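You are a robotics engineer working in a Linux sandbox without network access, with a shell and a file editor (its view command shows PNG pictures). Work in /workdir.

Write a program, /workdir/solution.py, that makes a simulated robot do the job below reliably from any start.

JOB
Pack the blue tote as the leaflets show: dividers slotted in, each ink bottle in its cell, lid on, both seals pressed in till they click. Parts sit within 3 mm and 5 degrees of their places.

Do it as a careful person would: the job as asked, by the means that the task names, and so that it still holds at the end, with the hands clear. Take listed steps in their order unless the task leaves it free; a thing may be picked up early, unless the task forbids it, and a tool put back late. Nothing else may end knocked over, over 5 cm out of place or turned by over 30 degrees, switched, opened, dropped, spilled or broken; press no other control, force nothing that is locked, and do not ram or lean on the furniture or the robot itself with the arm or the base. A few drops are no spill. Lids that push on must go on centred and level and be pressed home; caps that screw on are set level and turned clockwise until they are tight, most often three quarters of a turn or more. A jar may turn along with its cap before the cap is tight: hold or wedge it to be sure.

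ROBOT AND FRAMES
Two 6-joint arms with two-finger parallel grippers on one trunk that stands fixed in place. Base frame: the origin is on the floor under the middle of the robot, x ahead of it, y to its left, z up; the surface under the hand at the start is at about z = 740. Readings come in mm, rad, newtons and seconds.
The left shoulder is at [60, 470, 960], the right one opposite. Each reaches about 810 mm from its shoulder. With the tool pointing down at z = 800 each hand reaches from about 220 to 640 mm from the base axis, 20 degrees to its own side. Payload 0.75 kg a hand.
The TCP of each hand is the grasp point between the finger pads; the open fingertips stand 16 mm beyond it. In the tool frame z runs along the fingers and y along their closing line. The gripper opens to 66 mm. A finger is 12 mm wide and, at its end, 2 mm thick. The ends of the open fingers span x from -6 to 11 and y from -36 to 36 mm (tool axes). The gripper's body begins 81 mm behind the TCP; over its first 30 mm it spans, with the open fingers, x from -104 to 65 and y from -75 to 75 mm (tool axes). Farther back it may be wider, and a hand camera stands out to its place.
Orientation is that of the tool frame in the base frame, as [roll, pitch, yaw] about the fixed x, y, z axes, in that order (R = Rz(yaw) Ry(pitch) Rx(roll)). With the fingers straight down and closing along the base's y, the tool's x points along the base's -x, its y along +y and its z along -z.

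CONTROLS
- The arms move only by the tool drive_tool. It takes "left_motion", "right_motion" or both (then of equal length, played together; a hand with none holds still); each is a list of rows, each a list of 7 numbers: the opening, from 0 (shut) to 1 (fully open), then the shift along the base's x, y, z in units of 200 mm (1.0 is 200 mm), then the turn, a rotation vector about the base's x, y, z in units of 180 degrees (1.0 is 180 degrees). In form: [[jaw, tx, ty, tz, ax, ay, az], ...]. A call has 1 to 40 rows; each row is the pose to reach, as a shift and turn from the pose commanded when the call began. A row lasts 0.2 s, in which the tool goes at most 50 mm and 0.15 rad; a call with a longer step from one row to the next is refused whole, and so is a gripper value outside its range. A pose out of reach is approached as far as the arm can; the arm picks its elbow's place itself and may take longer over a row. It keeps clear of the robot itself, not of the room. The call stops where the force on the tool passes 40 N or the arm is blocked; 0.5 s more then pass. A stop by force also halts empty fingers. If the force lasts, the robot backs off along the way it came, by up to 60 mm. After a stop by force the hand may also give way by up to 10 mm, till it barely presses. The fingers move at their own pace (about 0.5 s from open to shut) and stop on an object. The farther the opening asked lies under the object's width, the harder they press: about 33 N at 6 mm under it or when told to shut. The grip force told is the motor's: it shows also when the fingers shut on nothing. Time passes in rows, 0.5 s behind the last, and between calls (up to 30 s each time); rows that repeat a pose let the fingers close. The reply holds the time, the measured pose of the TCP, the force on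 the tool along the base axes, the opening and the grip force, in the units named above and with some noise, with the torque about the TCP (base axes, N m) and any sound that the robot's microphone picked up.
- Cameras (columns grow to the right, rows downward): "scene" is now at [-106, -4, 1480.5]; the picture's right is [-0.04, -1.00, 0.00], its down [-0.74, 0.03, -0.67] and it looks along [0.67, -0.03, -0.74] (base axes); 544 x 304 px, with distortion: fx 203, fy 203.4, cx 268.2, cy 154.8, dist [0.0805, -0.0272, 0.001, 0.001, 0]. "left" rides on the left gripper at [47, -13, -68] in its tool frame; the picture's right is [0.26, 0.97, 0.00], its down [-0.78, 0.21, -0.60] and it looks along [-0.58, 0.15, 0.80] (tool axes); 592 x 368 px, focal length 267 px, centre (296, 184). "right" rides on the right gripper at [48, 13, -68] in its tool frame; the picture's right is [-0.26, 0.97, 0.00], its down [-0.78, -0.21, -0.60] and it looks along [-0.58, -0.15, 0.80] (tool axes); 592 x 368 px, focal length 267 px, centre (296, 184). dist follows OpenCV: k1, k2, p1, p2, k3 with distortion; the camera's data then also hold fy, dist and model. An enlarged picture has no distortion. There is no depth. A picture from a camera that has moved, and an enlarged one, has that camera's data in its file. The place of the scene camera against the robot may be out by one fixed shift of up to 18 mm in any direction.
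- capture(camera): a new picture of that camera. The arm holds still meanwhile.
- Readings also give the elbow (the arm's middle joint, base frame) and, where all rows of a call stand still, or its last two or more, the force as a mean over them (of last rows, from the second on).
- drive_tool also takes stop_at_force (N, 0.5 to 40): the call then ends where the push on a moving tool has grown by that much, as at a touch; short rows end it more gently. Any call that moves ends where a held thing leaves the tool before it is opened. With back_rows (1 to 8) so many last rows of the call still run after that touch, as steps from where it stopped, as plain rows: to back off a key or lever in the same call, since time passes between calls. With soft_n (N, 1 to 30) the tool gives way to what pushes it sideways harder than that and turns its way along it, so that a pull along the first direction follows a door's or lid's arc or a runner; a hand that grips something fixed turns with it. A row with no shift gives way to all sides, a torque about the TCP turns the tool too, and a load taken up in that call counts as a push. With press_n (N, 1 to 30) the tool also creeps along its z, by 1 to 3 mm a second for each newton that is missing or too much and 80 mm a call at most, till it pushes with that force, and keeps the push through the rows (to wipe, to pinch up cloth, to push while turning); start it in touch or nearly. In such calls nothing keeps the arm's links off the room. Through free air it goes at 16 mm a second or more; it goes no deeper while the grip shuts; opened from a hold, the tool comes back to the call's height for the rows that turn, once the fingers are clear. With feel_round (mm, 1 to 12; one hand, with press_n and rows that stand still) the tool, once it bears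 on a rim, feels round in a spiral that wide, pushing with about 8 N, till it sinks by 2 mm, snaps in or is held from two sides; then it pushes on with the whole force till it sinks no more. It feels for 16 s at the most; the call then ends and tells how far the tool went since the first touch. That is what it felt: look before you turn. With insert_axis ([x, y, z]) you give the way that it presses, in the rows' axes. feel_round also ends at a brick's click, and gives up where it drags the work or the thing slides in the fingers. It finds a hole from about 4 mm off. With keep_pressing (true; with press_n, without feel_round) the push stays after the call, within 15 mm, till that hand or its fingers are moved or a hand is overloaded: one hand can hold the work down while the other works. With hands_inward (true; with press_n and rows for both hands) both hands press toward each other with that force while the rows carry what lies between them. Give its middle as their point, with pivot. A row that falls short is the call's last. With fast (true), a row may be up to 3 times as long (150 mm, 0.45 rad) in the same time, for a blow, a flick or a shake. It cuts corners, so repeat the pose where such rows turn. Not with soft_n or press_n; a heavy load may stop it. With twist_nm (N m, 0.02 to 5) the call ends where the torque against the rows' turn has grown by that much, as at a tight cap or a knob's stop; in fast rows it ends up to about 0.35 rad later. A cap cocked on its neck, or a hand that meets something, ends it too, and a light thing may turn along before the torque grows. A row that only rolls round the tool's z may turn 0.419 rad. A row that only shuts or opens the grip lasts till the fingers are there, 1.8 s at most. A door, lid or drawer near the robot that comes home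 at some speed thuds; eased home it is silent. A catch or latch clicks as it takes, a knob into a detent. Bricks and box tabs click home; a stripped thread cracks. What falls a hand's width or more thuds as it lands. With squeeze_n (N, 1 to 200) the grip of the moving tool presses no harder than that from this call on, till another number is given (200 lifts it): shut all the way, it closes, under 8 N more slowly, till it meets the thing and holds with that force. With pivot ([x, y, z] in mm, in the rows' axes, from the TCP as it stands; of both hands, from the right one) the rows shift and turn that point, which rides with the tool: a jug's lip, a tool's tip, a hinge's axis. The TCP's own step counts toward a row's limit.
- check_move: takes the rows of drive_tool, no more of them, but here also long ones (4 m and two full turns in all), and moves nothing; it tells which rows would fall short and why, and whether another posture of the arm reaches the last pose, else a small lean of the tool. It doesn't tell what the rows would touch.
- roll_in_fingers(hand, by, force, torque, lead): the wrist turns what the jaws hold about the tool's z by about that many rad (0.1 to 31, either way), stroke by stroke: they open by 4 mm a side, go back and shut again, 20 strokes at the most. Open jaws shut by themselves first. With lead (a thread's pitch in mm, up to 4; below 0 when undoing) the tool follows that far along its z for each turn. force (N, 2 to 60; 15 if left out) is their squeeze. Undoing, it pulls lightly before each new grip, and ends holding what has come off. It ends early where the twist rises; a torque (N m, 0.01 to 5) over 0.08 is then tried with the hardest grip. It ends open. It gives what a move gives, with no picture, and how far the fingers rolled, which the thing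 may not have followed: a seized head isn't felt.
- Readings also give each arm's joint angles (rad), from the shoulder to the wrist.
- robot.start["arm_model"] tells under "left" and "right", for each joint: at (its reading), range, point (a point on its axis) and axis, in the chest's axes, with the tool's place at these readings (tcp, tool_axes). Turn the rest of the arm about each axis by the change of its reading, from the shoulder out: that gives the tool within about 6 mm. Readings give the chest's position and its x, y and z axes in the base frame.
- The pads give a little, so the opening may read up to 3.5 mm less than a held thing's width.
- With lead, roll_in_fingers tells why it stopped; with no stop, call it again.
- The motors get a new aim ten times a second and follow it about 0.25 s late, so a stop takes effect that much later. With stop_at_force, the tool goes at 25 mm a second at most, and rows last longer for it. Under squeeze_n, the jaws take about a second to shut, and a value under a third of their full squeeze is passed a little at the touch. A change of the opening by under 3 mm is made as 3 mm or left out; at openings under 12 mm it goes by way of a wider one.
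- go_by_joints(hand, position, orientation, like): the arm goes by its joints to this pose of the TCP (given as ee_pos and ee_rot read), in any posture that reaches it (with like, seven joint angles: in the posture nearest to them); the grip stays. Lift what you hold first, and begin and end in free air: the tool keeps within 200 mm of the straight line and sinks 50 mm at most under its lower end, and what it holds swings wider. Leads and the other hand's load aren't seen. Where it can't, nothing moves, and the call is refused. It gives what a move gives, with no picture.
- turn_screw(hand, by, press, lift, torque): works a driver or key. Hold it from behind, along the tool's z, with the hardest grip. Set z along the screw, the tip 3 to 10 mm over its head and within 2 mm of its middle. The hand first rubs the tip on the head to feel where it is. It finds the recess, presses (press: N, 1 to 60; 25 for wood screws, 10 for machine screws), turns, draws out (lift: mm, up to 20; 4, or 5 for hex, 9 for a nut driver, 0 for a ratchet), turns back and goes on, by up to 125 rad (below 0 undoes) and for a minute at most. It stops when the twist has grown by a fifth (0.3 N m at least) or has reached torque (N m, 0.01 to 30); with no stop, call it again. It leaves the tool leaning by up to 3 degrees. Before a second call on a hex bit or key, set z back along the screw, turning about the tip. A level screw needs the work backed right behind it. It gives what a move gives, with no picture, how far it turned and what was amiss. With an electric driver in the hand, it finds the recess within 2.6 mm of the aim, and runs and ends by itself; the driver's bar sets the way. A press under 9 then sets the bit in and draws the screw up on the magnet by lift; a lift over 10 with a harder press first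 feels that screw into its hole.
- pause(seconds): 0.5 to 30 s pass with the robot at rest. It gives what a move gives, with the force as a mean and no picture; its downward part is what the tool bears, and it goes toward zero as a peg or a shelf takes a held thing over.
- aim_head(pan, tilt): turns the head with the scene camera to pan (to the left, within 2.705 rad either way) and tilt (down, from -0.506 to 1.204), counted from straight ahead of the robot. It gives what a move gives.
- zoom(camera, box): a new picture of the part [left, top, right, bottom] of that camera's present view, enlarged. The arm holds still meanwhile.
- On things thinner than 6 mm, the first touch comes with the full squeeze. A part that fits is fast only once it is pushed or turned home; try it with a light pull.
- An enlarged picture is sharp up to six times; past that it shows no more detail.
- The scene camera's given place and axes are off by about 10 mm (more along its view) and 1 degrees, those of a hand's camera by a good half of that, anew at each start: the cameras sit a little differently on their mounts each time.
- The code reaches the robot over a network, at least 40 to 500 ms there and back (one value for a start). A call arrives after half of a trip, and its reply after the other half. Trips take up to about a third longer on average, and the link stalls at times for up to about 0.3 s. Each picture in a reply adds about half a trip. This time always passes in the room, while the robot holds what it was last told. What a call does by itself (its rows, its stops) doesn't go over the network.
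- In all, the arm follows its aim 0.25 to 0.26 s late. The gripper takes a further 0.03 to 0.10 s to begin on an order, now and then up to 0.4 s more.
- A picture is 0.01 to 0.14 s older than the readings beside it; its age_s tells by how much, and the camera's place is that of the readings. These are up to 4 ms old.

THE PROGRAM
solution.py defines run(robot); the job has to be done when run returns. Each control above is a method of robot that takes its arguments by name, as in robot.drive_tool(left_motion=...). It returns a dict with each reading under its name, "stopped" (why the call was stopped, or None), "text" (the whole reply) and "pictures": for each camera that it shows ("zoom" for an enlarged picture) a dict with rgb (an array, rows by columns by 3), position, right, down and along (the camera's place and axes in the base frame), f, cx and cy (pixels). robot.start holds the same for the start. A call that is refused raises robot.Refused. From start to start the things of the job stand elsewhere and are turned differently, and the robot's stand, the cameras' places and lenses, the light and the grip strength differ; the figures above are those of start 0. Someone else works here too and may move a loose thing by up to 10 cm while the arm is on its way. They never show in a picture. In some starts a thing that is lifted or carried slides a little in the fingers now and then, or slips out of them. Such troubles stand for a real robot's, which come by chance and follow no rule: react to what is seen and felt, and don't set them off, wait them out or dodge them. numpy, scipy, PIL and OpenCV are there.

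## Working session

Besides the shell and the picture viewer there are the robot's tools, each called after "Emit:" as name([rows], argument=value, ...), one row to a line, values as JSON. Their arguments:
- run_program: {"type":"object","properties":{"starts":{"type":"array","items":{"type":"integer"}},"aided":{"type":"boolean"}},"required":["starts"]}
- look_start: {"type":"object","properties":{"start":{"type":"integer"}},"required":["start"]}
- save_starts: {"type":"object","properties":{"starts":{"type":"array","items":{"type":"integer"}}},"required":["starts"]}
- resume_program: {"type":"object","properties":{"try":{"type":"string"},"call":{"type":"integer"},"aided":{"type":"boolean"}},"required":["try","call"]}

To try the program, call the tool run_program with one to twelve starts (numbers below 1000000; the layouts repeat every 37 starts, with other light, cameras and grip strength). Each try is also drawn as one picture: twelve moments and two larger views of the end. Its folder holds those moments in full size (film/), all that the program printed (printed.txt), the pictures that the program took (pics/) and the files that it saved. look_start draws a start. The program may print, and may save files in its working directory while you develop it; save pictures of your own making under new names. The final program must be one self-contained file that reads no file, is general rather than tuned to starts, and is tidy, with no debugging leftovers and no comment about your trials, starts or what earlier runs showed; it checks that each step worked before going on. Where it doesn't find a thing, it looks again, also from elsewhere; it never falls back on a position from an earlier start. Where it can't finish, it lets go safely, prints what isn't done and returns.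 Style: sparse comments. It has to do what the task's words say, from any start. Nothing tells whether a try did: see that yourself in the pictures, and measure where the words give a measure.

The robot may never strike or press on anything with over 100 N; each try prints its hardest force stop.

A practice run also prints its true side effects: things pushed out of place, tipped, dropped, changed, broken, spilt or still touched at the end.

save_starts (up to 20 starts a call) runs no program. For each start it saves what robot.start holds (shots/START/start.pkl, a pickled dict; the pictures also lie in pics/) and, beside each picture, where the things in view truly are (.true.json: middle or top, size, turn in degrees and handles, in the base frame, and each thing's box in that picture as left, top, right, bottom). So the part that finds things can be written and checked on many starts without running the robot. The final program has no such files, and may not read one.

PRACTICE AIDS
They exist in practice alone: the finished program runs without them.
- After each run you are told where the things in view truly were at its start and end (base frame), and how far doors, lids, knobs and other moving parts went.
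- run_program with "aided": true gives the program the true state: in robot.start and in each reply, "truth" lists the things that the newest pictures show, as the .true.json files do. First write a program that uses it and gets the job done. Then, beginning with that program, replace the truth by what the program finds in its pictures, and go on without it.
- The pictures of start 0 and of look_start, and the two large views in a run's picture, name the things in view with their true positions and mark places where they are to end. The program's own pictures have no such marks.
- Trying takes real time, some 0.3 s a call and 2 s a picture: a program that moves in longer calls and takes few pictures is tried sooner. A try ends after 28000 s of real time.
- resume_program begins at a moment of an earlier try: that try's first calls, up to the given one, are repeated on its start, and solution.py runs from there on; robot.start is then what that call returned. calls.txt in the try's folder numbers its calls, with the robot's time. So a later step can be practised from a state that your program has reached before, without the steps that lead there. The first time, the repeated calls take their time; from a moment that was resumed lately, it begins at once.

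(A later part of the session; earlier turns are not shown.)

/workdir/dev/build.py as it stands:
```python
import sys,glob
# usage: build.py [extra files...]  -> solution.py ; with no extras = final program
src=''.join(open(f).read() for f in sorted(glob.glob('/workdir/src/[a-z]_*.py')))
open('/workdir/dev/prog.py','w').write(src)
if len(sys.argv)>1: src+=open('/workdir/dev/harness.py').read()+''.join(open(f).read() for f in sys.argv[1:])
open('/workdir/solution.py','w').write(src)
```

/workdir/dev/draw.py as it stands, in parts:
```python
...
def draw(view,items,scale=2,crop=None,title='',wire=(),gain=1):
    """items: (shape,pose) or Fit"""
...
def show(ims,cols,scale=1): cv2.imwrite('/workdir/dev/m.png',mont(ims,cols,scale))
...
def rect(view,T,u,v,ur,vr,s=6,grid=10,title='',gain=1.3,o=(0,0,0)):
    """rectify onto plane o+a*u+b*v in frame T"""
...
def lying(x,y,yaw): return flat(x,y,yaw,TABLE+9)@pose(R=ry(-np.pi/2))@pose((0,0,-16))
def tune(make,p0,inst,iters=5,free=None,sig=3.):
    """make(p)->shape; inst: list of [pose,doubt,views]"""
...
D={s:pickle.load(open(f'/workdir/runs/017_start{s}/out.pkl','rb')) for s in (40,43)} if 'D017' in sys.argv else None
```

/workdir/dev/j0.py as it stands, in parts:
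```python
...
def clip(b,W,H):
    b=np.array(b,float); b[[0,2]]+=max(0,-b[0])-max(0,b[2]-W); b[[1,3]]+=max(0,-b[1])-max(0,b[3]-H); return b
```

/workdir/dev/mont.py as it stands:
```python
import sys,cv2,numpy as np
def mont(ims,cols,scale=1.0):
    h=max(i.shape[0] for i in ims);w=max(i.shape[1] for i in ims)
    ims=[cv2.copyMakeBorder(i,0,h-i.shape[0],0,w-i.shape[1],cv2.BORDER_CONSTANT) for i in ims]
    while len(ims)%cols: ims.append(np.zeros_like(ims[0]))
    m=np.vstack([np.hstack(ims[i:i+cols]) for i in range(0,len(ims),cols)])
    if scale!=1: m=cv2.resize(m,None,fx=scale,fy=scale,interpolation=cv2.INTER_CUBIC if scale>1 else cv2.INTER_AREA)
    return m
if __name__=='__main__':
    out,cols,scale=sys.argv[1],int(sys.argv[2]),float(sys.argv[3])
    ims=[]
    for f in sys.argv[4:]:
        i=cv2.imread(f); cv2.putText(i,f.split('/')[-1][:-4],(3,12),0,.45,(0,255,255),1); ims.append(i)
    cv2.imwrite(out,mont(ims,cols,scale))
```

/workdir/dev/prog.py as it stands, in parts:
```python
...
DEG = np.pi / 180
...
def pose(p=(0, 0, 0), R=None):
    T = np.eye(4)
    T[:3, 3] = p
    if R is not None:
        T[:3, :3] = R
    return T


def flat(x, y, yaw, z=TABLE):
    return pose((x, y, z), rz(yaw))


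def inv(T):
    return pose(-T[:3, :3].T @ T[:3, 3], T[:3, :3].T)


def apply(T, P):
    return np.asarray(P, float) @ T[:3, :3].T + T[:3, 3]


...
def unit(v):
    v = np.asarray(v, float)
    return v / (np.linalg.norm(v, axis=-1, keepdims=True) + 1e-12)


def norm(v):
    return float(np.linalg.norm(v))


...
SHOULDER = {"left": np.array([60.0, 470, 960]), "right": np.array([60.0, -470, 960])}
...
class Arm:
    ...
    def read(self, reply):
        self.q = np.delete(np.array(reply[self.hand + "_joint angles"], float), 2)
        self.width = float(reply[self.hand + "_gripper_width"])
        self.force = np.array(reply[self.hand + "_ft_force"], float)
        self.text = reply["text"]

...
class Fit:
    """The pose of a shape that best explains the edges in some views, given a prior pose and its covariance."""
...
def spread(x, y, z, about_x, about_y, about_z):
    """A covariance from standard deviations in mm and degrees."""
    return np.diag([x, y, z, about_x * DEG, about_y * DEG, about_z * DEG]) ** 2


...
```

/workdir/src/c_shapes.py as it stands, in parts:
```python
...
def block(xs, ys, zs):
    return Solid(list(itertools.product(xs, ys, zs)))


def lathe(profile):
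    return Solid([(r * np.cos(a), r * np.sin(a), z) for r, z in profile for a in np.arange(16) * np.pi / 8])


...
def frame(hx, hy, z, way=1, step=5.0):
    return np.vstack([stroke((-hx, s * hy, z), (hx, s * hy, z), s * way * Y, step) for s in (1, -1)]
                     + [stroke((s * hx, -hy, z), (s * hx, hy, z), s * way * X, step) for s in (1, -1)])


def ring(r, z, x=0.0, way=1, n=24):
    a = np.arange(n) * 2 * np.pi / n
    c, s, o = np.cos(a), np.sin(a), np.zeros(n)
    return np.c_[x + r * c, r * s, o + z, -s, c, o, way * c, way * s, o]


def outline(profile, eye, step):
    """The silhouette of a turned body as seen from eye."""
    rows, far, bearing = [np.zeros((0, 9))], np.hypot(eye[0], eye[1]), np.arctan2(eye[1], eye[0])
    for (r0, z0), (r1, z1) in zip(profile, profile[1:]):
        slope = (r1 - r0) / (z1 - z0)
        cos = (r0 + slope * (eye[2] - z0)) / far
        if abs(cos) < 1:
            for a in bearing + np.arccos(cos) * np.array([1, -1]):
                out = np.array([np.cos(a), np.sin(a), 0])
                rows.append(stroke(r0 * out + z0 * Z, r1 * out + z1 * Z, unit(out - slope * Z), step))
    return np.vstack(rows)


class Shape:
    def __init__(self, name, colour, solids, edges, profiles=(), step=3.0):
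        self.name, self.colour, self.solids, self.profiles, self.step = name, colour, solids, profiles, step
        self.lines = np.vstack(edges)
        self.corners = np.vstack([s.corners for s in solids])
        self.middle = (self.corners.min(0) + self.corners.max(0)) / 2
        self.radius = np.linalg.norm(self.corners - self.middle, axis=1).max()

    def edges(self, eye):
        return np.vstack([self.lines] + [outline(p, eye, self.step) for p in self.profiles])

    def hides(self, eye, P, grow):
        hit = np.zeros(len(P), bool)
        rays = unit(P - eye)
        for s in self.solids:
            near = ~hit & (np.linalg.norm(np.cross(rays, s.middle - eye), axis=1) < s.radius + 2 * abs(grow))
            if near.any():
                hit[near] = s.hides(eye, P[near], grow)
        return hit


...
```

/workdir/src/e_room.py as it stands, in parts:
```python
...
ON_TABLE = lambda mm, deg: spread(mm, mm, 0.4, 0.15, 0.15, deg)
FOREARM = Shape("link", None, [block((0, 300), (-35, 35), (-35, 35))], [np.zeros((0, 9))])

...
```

View /workdir/dev/m.png

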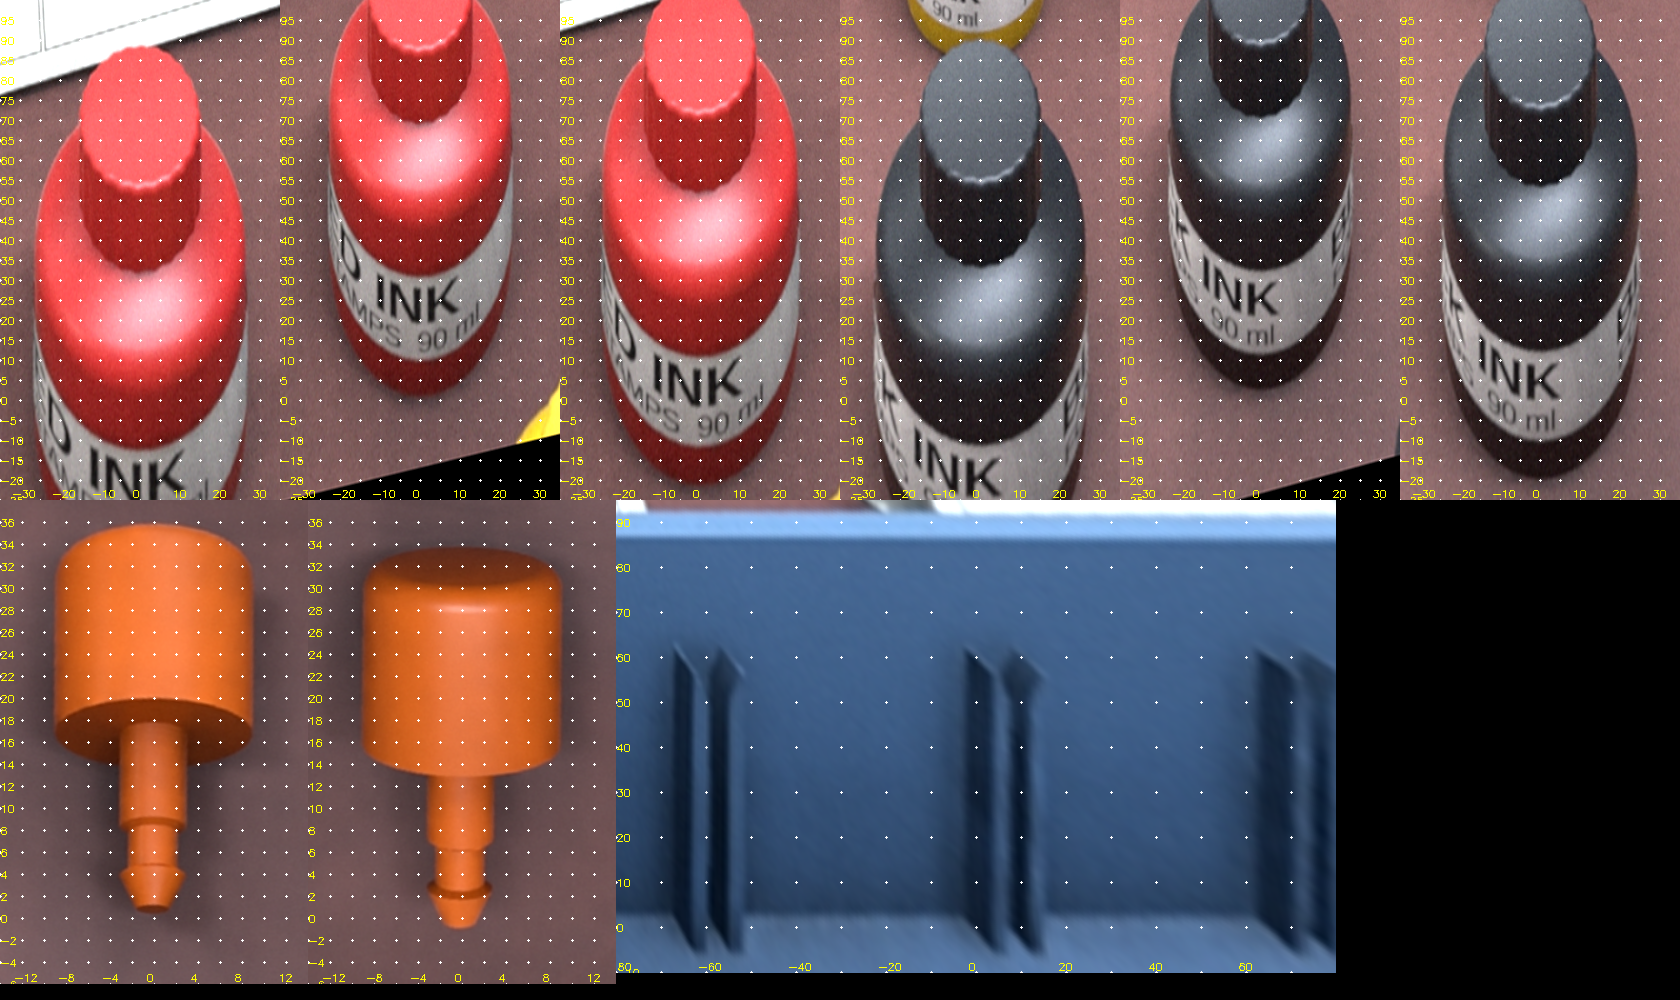

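```bash
cd /workdir; python - <<'E'
s=open('src/c_shapes.py').read()
a=s.index('def outline('); b=s.index('class Shape')
s=s[:a]+'''def outline(profile, eye, step):
    """The silhouette of a convex turned body as seen from eye."""
    r, z = np.array([(0, profile[0][1])] + profile + [(0, profile[-1][1])], float).T
    normal = unit(np.c_[np.diff(z), -np.diff(r)])
    cos = (r[1:] - normal[:, 1] * (eye[2] - z[1:]) / np.maximum(normal[:, 0], 1e-9)) / np.hypot(eye[0], eye[1])
    limit, rows = np.arccos(np.clip(cos, -1, 1)), []
    for i in range(1, len(profile) + 1):
        for s in (1, -1):
            n = int(abs(limit[i] - limit[i - 1]) * r[i] / step)
            out = unit(normal[i] + normal[i - 1])
            rows += [(s * (limit[i - 1] + (limit[i] - limit[i - 1]) * (k + 0.5) / n), r[i], z[i], 0, 1, 0, *out) for k in range(n)]
            dr, dz = r[i + 1] - r[i], z[i + 1] - z[i]
            n = max(1, round(np.hypot(dr, dz) / step)) if 0 < limit[i] < np.pi and dz else 0
            rows += [(s * limit[i], r[i] + dr * (k + 0.5) / n, z[i] + dz * (k + 0.5) / n, dr, 0, dz, *normal[i]) for k in range(n)]
    a, r, z, dr, da, dz, nr, nz = np.reshape(rows, (-1, 8)).T
    c, s = np.cos(a + np.arctan2(eye[1], eye[0])), np.sin(a + np.arctan2(eye[1], eye[0]))
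    return np.c_[r * c, r * s, z, unit(np.c_[dr * c - da * s, dr * s + da * c, dz]), nr * c, nr * s, nz]


'''+s[b:]
s=s.replace("self.lines = np.vstack(edges)","self.lines = np.vstack([np.zeros((0, 9))] + edges)")
open('src/c_shapes.py','w').write(s)
s=open('src/e_room.py').read().replace(", [np.zeros((0, 9))])",", [])"); open('src/e_room.py','w').write(s)
E
python dev/build.py; cat > dev/t.py <<'E'
import sys; sys.argv.append('D017')
from draw import *
def views(s,tags): return [v for t,v in D[s][0] if t in tags]
def truth(s,n):
    t0=[t for t in D[s][1] if t['name']=='blue tote'][0]; off=D[s][3][:3,3]-t0['centre']
    return [(t['centre'][0]+off[0],t['centre'][1]+off[1],t['yaw']*DEG) for t in D[s][1] if n in t['name']]
def bottle(c):
    def make(p):
        B=[(p[0]-1,0),(p[0],1.2),(p[0],40),(p[1],44),(p[2],47),(p[3],50),(13,54)]; C=[(p[4],p[5]),(p[4],p[6]-.8),(p[4]-.8,p[6])]
        near=lambda E:E
        return Shape('b',c,[lathe(B),lathe(C)],[ring(p[0]+.1,p[7],n=40),ring(p[0]+.1,p[8],way=-1,n=40),ring(p[4]-.3,p[6]-.3)],[B,C])
    return make
ims=[]
for c in('red','black','yellow','green'):
    inst=[]
    for s in D:
        p=max(truth(s,c),key=lambda p:norm(np.r_[p[:2],776]-SHOULDER['left'])); inst.append([flat(p[0],p[1],0),ON_TABLE(2,0),views(s,[c])])
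    p,res=tune(bottle(c),[26,25.7,24,20,15,54.5,73,32,11],inst,3); ims+=[draw(v,[res[0]],2 if v.camera=='scene' else 1,(300,360)) for v in res[0].views]
def seal(p):
    H=[(p[0],p[1]),(p[0],p[2]-1.6),(p[0]-.5,p[2]-.5),(p[0]-1.6,p[2])]; S=[(p[3],p[4]),(p[3],p[1])]; B=[(p[5],0),(p[6],3)]
    return Shape('s','orange',[lathe(H),lathe(S),lathe(B)],[],[H,S,B],1.2)
inst=[]
for s in D:
    for k,(x,y,a) in enumerate(truth(s,'orange')):
        vs=views(s,['seal'])[2*k:2*k+2]; f=max((Fit(seal([9,16,32,3,8,1.5,3]),lying(x,y,a+k*np.pi),spread(.5,4,4,5,.5,0),vs) for k in(0,1)),key=lambda f:f.count); inst.append([f.pose,spread(1,1,1,2,2,0),vs])
p,res=tune(seal,[9,16,32,3,8,1.5,3],inst,3); print([apply(f.pose,[[0,0,0],[0,0,32]])[:,2] for f in res]); ims+=[draw(v,[res[0]],3 if v.camera=='scene' else 1,(300,360)) for v in res[0].views]
def lid(p): return Shape('l','grey',[block((-p[0],p[0]),(-p[1],p[1]),(p[2]-3,p[2])),block((-p[3],p[3]),(-p[4],p[4]),(p[2],p[5]))],[frame(p[0],p[1],p[2]),frame(p[3],p[4],p[5]),ring(p[7],p[2],p[6],-1,12),ring(p[7],p[2],-p[6],-1,12)])
inst=[[flat(*truth(s,'lid')[0]),ON_TABLE(2,1),views(s,['lid'])] for s in D]
p,res=tune(lid,[162,70,12,44,6,34,148,4],inst,4); f=res[1]
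top=mont(ims[:8],4); vs=f.views; e=apply(inv(f.pose),vs[1].pose[:3,3]); e2=apply(inv(f.pose),vs[2].pose[:3,3]); print(e,e2)
show([top,np.vstack([rect(vs[1],f.pose,X,Z,(-175,175),(-15,40),4,10,o=(0,70*np.sign(e[1]),0)),draw(vs[3],[f],2.365)[:500,:1400]])],1)
E
python dev/t.py
```

```text
[26.05 26.02 24.71 20.   14.88 53.19 72.56 31.07 10.32] 
 sd [0.02 0.04 0.06 3.   0.02 0.12 0.08 0.08 0.08] [0.68, 0.75]
[25.94 25.9  24.57 20.   14.89 53.52 72.92 27.57 13.12] 
 sd [0.02 0.04 0.07 3.   0.02 0.14 0.1  0.13 0.13] [0.58, 0.6]
[25.87 25.82 24.2  20.   15.14 53.09 71.68 30.6  10.42] 
 sd [0.06 0.1  0.16 3.   0.05 0.26 0.17 0.19 0.2 ] [0.88, 0.9]
[25.6  26.01 24.8  20.   15.04 53.96 72.69 31.39 11.17] 
 sd [0.06 0.09 0.13 3.   0.05 0.23 0.15 0.16 0.17] [0.88, 0.9]
[ 8.95 15.91 31.85  2.99  7.72  1.49  2.94] 
 sd [0.01 0.03 0.02 0.01 0.03 0.04 0.03] [0.65, 0.84, 0.94, 0.93]
[array([750.39, 749.55]), array([751.91, 750.83]), array([750.71, 749.74]), array([749.99, 749.38])]
[162.6   69.81  11.5   44.54   6.23  34.17 147.33   3.88] 
 sd [0.06 0.02 0.11 0.14 0.04 0.12 0.09 0.05] [0.49, 0.97]
[147.06 242.51 192.82] [ 238.81 -146.22  192.34]
```

View /workdir/dev/m.png

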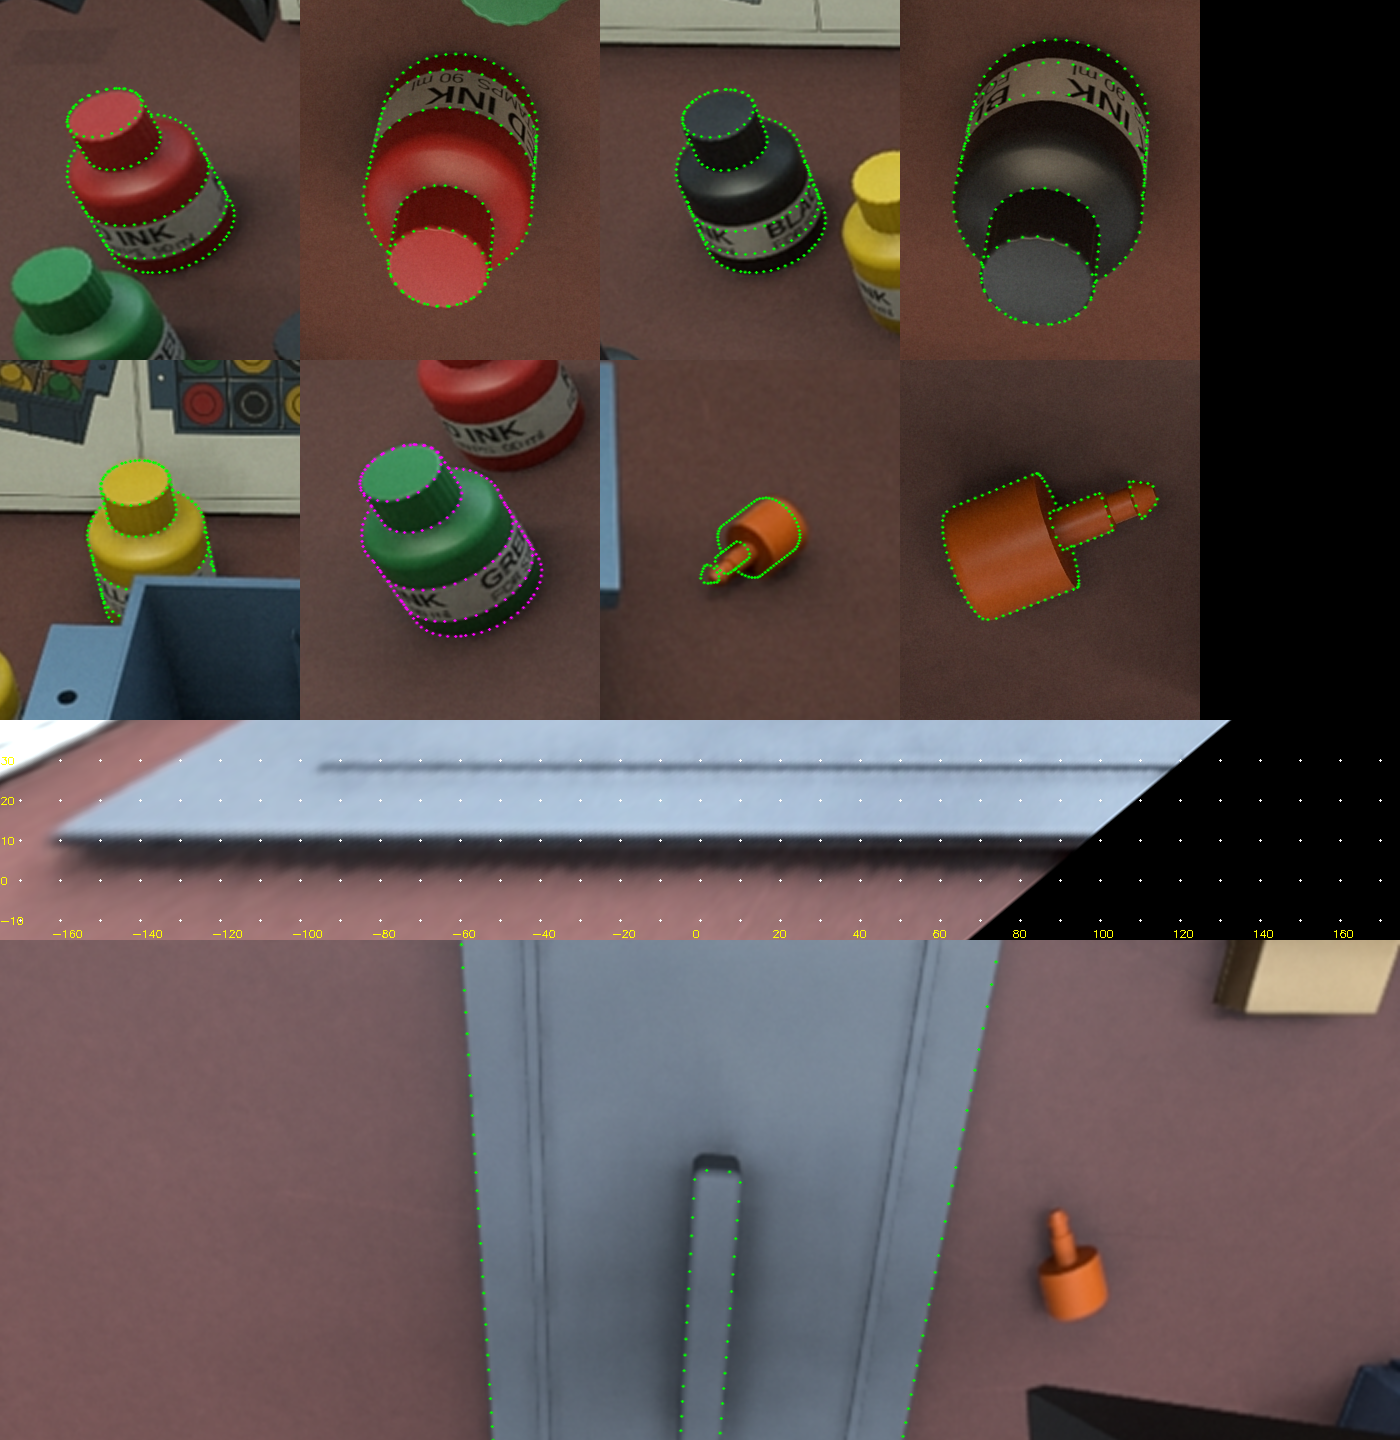

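```bash
cd /workdir && ls && wc -l src/*.py dev/*.py
```

```text
dev
pics
runs
shots
solution.py
src
start0
   186 src/a_base.py
   136 src/b_arm.py
   145 src/c_shapes.py
   235 src/d_see.py
   159 src/e_room.py
    16 dev/all_scene.py
     6 dev/build.py
    42 dev/colstat.py
    75 dev/draw.py
    54 dev/edge0.py
    30 dev/fit_arm.py
    38 dev/fit_fing.py
    32 dev/fit_tote.py
    35 dev/harness.py
    25 dev/j0.py
    23 dev/kin0.py
    26 dev/layouts.py
    34 dev/lib0.py
    14 dev/mont.py
     7 dev/plot.py
   861 dev/prog.py
     9 dev/showlog.py
    31 dev/t.py
    29 dev/x_close.py
    11 dev/x_id.py
    26 dev/x_move.py
  2285 total
```

```bash
cd /workdir && cat src/a_base.py src/b_arm.py
```

```text
"""Packs the blue tote: dividers, ink bottles, lid and seals.

Poses are 4x4 matrices in the base frame (mm). Every part is located by fitting its known
shape to the edges in a picture; the same fits calibrate the arms and the cameras.
"""
import functools
import itertools

import cv2
import numpy as np
from scipy.spatial import ConvexHull
from scipy.spatial.transform import Rotation

TABLE = 740.0
HANDS = ("left", "right")
SIDE = {"left": -1, "right": 1}
X, Y, Z = np.eye(3)
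DEG = np.pi / 180


class Trouble(Exception):
    """A step did not work."""


# ---------------------------------------------------------------- geometry

def rx(a):
    c, s = np.cos(a), np.sin(a)
    return np.array([[1, 0, 0], [0, c, -s], [0, s, c]])


def ry(a):
    c, s = np.cos(a), np.sin(a)
    return np.array([[c, 0, s], [0, 1, 0], [-s, 0, c]])


def rz(a):
    c, s = np.cos(a), np.sin(a)
    return np.array([[c, -s, 0], [s, c, 0], [0, 0, 1]])


def turn(v):
    return cv2.Rodrigues(np.array(v, float))[0]


def rotvec(R):
    v = 0.5 * np.array([R[2, 1] - R[1, 2], R[0, 2] - R[2, 0], R[1, 0] - R[0, 1]])
    s, c = np.linalg.norm(v), (np.trace(R) - 1) / 2
    if c < -0.9:
        return Rotation.from_matrix(R).as_rotvec()
    return v * (np.arctan2(s, c) / s if s > 1e-12 else 1)


def pose(p=(0, 0, 0), R=None):
    T = np.eye(4)
    T[:3, 3] = p
    if R is not None:
        T[:3, :3] = R
    return T


def flat(x, y, yaw, z=TABLE):
    return pose((x, y, z), rz(yaw))


def inv(T):
    return pose(-T[:3, :3].T @ T[:3, 3], T[:3, :3].T)


def apply(T, P):
    return np.asarray(P, float) @ T[:3, :3].T + T[:3, 3]


def nudge(v):
    return pose(v[:3], turn(v[3:]))


def gap(A, B):
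    """The shift and turn, in A's axes, that lead from A to B."""
    D = inv(A) @ B
    return np.r_[D[:3, 3], rotvec(D[:3, :3])]


def shifted(T, d):
    return pose(d) @ T


def yaw_of(T):
    return np.arctan2(T[1, 0], T[0, 0])


def wrap(a, period=2 * np.pi):
    return (a + period / 2) % period - period / 2


def unit(v):
    v = np.asarray(v, float)
    return v / (np.linalg.norm(v, axis=-1, keepdims=True) + 1e-12)


def norm(v):
    return float(np.linalg.norm(v))


# ---------------------------------------------------------------- arm kinematics

SHOULDER = {"left": np.array([60.0, 470, 960]), "right": np.array([60.0, -470, 960])}
UPPER, FORE, HAND = np.hypot(60, 300), 300.0, 199.8
CRANK = np.arctan2(60, 300)
TOOL_AXES = np.array([[0, 0, 1.0], [0, 1, 0], [-1, 0, 0]])
DOWN = np.diag([-1.0, 1, -1])
LOW = np.array([-2.0, -1.2, 0.2, -2.2, 0.3, -2.95])
HIGH = np.array([2.0, 1.15, 2.7, 2.2, 2.12, 2.95])


def links(hand, q):
    """Elbow, wrist and tool pose at the joint angles q."""
    side = SIDE[hand]
    base = rz(side * q[0])
    elbow = SHOULDER[hand] + base @ ry(q[1]) @ [60.0, 0, 300]
    fore = base @ ry(q[1] + q[2] - np.pi / 2)
    wrist = elbow + FORE * fore[:, 0]
    R = fore @ rx(side * q[3]) @ ry(q[4]) @ rx(side * q[5])
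    return elbow, wrist, pose(wrist + HAND * R[:, 0], R @ TOOL_AXES)


def forward(hand, q):
    return links(hand, q)[2]


def inverses(hand, T):
    """Joint angles for a stack of tool poses, and how far the wrist lies from the shoulder."""
    side = SIDE[hand]
    d = T[:, :3, 3] - HAND * T[:, :3, 2] - SHOULDER[hand]
    span = np.linalg.norm(d, axis=1)
    r = np.clip(span, 50, UPPER + FORE - 0.1)
    azimuth, rise = np.arctan2(d[:, 1], d[:, 0]), np.arctan2(d[:, 2], np.hypot(d[:, 0], d[:, 1]))
    q1 = np.pi / 2 - CRANK - rise - np.arccos((UPPER ** 2 + r ** 2 - FORE ** 2) / (2 * UPPER * r))
    pitch = np.arccos((FORE ** 2 + r ** 2 - UPPER ** 2) / (2 * FORE * r)) - rise
    M = Rotation.from_euler("ZY", np.c_[azimuth, pitch]).inv().as_matrix() @ T[:, :3, :3] @ TOOL_AXES.T
    return np.c_[side * azimuth, q1, np.pi / 2 - q1 + pitch, side * np.arctan2(M[:, 1, 0], -M[:, 2, 0]),
                 np.arccos(np.clip(M[:, 0, 0], -1, 1)), side * np.arctan2(M[:, 0, 1], M[:, 0, 2])], span


def inverse(hand, T):
    q, span = inverses(hand, T[None])
    return q[0] if span[0] < UPPER + FORE - 1 else None


def strain(hand, T):
    """How badly each pose suits the arm: 0 is at ease, infinite is out of reach."""
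    q, span = inverses(hand, T)
    cost = (np.maximum(0, span - 540) / 40) ** 2 + 0.15 * q[:, 3] ** 2 + 0.03 * q[:, 5] ** 2
    return np.where((span < 597) & ((q > LOW) & (q < HIGH)).all(1), cost, np.inf)


def leaning(bearing, tilt, roll=0.0):
    """The tool points down, tilted towards the bearing; unrolled, its camera is underneath."""
    return rz(bearing) @ ry(-tilt) @ DOWN @ rz(roll)


def bearing_of(hand, p):
    return np.arctan2(p[1] - SHOULDER[hand][1], p[0] - SHOULDER[hand][0])


def jacobian(hand, q):
    """How the tool shifts and turns, in its own axes, with each joint."""
    T = forward(hand, q)
    return np.array([gap(T, forward(hand, q + 1e-5 * e)) / 1e-5 for e in np.eye(6)]).T


def loads(hand, q, extra=0.0):
    """Gravity's torque on each joint, in units of that on a level, stretched shoulder."""
    elbow, wrist, T = links(hand, q)
    side, shoulder = SIDE[hand], SHOULDER[hand]
    base = rz(side * q[0])
    fore = base @ ry(q[1] + q[2] - np.pi / 2)
    grip = T[:3, 3] - 110 * T[:3, 2] - 10 * T[:3, 0]
    masses = [(0.7, 0.3 * shoulder + 0.7 * elbow, 1), (0.75, (elbow + wrist) / 2, 2),
              (0.8, grip, 5), (extra, T[:3, 3], 5)]
    joints = [(shoulder, side * Z), (shoulder, base[:, 1]), (elbow, base[:, 1]), (wrist, side * fore[:, 0]),
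              (wrist, (fore @ rx(side * q[3]))[:, 1]), (wrist, side * T[:3, 2])]
    return np.array([sum(m * (a[1] * (p[0] - o[0]) - a[0] * (p[1] - o[1])) for m, p, last in masses if j <= last)
                     for j, (o, a) in enumerate(joints)]) / 1000




# ---------------------------------------------------------------- one arm

SAG = np.array([0, 30, 24, 110, 90, 0]) * 1e-3
PLAY = np.array([4.4, 10.8, 7.5, 2.8, 3.4, 4.5]) * 1e-3
CLOSE = np.array([0.8, 1.0, 1.5, 2.5, 2.5, 4]) * 1e-3
WANDER = np.array([0.6] * 3 + [0.002] * 3)
OPEN = 66.0


def euler(T):
    return [float(a) for a in Rotation.from_matrix(T[:3, :3]).as_euler("xyz")]


def line(A, B, step=6.0):
    d, w = B[:3, 3] - A[:3, 3], rotvec(B[:3, :3] @ A[:3, :3].T)
    n = int(max(norm(d) / step, norm(w) * 400 / step)) + 1
    return [pose(A[:3, 3] + d * t, turn(w * t) @ A[:3, :3]) for t in np.arange(1, n + 1) / n]


class Arm:
    """Each joint sags under its load and lags by its play; both are learnt and commanded ahead."""

    def __init__(self, robot, hand):
        self.robot, self.hand = robot, hand
        self.offset = np.zeros(6)
        self.jaw, self.load = OPEN, 0.0
        self.give = np.c_[SAG, PLAY, np.zeros(6)]
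        self.doubt = np.array([np.diag([0.2 * s, 0.25 * p, 0.002]) ** 2 for s, p in zip(SAG, PLAY)])
        self.read(robot.start)
        self.aim = self.q - self.sag(self.q)

    def read(self, reply):
        self.q = np.delete(np.array(reply[self.hand + "_joint angles"], float), 2)
        self.width = float(reply[self.hand + "_gripper_width"])
        self.force = np.array(reply[self.hand + "_ft_force"], float)
        self.text = reply["text"]

    def tool(self):
        return forward(self.hand, self.q + self.offset)

    def joints(self, T):
        q = inverse(self.hand, T)
        if q is None:
            raise Trouble("a pose is out of reach")
        return q - self.offset

    def sag(self, q):
        return self.give[:, 0] * loads(self.hand, q, self.load) + self.give[:, 2]

    def home(self, q):
        """Goes to q by the joints, which also makes the commanded pose known again."""
        aim = q - self.sag(q)
        T = forward(self.hand, aim)
        self.read(self.robot.go_by_joints(hand=self.hand, position=[float(v) for v in T[:3, 3]], orientation=euler(T),
                                          like=[float(a) for a in np.insert(aim, 2, 0)]))
        self.aim = aim

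    def send(self, aims, **options):
        """Plays joint commands as rows; tells whether they all ran."""
        rows, last, before = [], self.aim, forward(self.hand, self.aim)
        for aim in aims:
            T = forward(self.hand, aim)
            d = gap(before, T)
            n = int(max(norm(d[:3]) / 44, norm(d[3:]) / 0.13)) + 1
            rows += [last + (aim - last) * (i + 1) / n for i in range(n)]
            last, before = aim, T
        for i in range(0, len(rows), 40):
            origin, motion = forward(self.hand, self.aim), []
            for aim in rows[i:i + 40]:
                T = forward(self.hand, aim)
                step = np.r_[(T[:3, 3] - origin[:3, 3]) / 200, rotvec(T[:3, :3] @ origin[:3, :3].T) / np.pi]
                motion.append([self.jaw / OPEN] + [float(v) for v in step])
            reply = self.robot.drive_tool(**{self.hand + "_motion": motion}, **options)
            self.read(reply)
            if reply["stopped"]:
                self.aim = self.q - self.sag(self.q)
                return False
            self.aim = aim
        return True

    def follow(self, path, learn=True, hold=2):
        """Leads the joints through path, one point a row, and ends with the play relaxed."""
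        start, mark, way, aims = self.q, self.q.copy(), np.zeros(6), []
        for i, q in enumerate(path):
            ahead = path[min(i + 1, len(path) - 1)]
            moving = np.abs(ahead - mark) > CLOSE
            way = np.where(moving, np.sign(ahead - mark), way)
            mark = np.where(moving, ahead, mark)
            if i == 0:
                aims.append(start - self.sag(start) + 0.8 * way * self.give[:, 1])
            aims.append(q - self.sag(q) + way * self.give[:, 1])
        end, peak = path[-1], aims[-1]
        if not self.send(aims + [peak] * hold + [end - self.sag(end)]):
            return False
        if learn:
            noise = 1e-6 + ((np.linalg.pinv(jacobian(self.hand, end)) * WANDER) ** 2).sum(1)
            for j in np.flatnonzero(np.abs(end - start) > 0.015):
                row = np.array([loads(self.hand, end, self.load)[j], -way[j], 1])
                P = self.doubt[j] + np.diag([0, 0.03 * PLAY[j], 2e-4]) ** 2
                gain = P @ row / (row @ P @ row + noise[j])
                self.give[j] += gain * np.clip(self.q[j] - peak[j] - row @ self.give[j], -0.008, 0.008)
                self.doubt[j] = P - np.outer(gain, row @ P)
        return True

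    def swing(self, *goals, pace=30.0):
        """Through joint positions, in free air."""
        path, q = [], self.q
        for goal in goals:
            poses = [forward(self.hand, q + (goal - q) * t) for t in np.linspace(0, 1, 5)]
            steps = [gap(a, b) for a, b in zip(poses, poses[1:])]
            n = int(sum(max(norm(d[:3]), 300 * norm(d[3:])) for d in steps) / pace * 1.3) + 2
            t = np.arange(1, n + 1) / n
            path += [q + (goal - q) * s for s in 0.5 * t + 0.25 * (1 - np.cos(np.pi * t))]
            q = goal
        return self.follow(path)

    def slide(self, T, step=6.0, learn=True):
        """Straight to the tool pose T."""
        return self.follow([self.joints(P) for P in line(self.tool(), T, step)], learn)

    def settle(self, T, within=0.7, tries=6, point=(0, 0, 0), learn=True):
        """Corrects till the given point of the tool is where T has it; height counts half."""
        goal, extra = self.joints(T), np.zeros(6)
        for i in range(tries + 1):
            miss = apply(self.tool(), point) - apply(T, point)
            if i == tries or norm(miss * [1, 1, 0.5]) < within * (1 + 0.1 * i) and norm(gap(T, self.tool())[3:]) < 0.015:
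                return miss
            self.follow([goal + extra], learn, hold=1)
            extra += 0.25 * (goal - self.q)

    def grip(self, opening, rows=4, **options):
        self.jaw = float(np.clip(opening, 0, OPEN))
        self.send([self.aim] * rows, **options)
        return self.width
```

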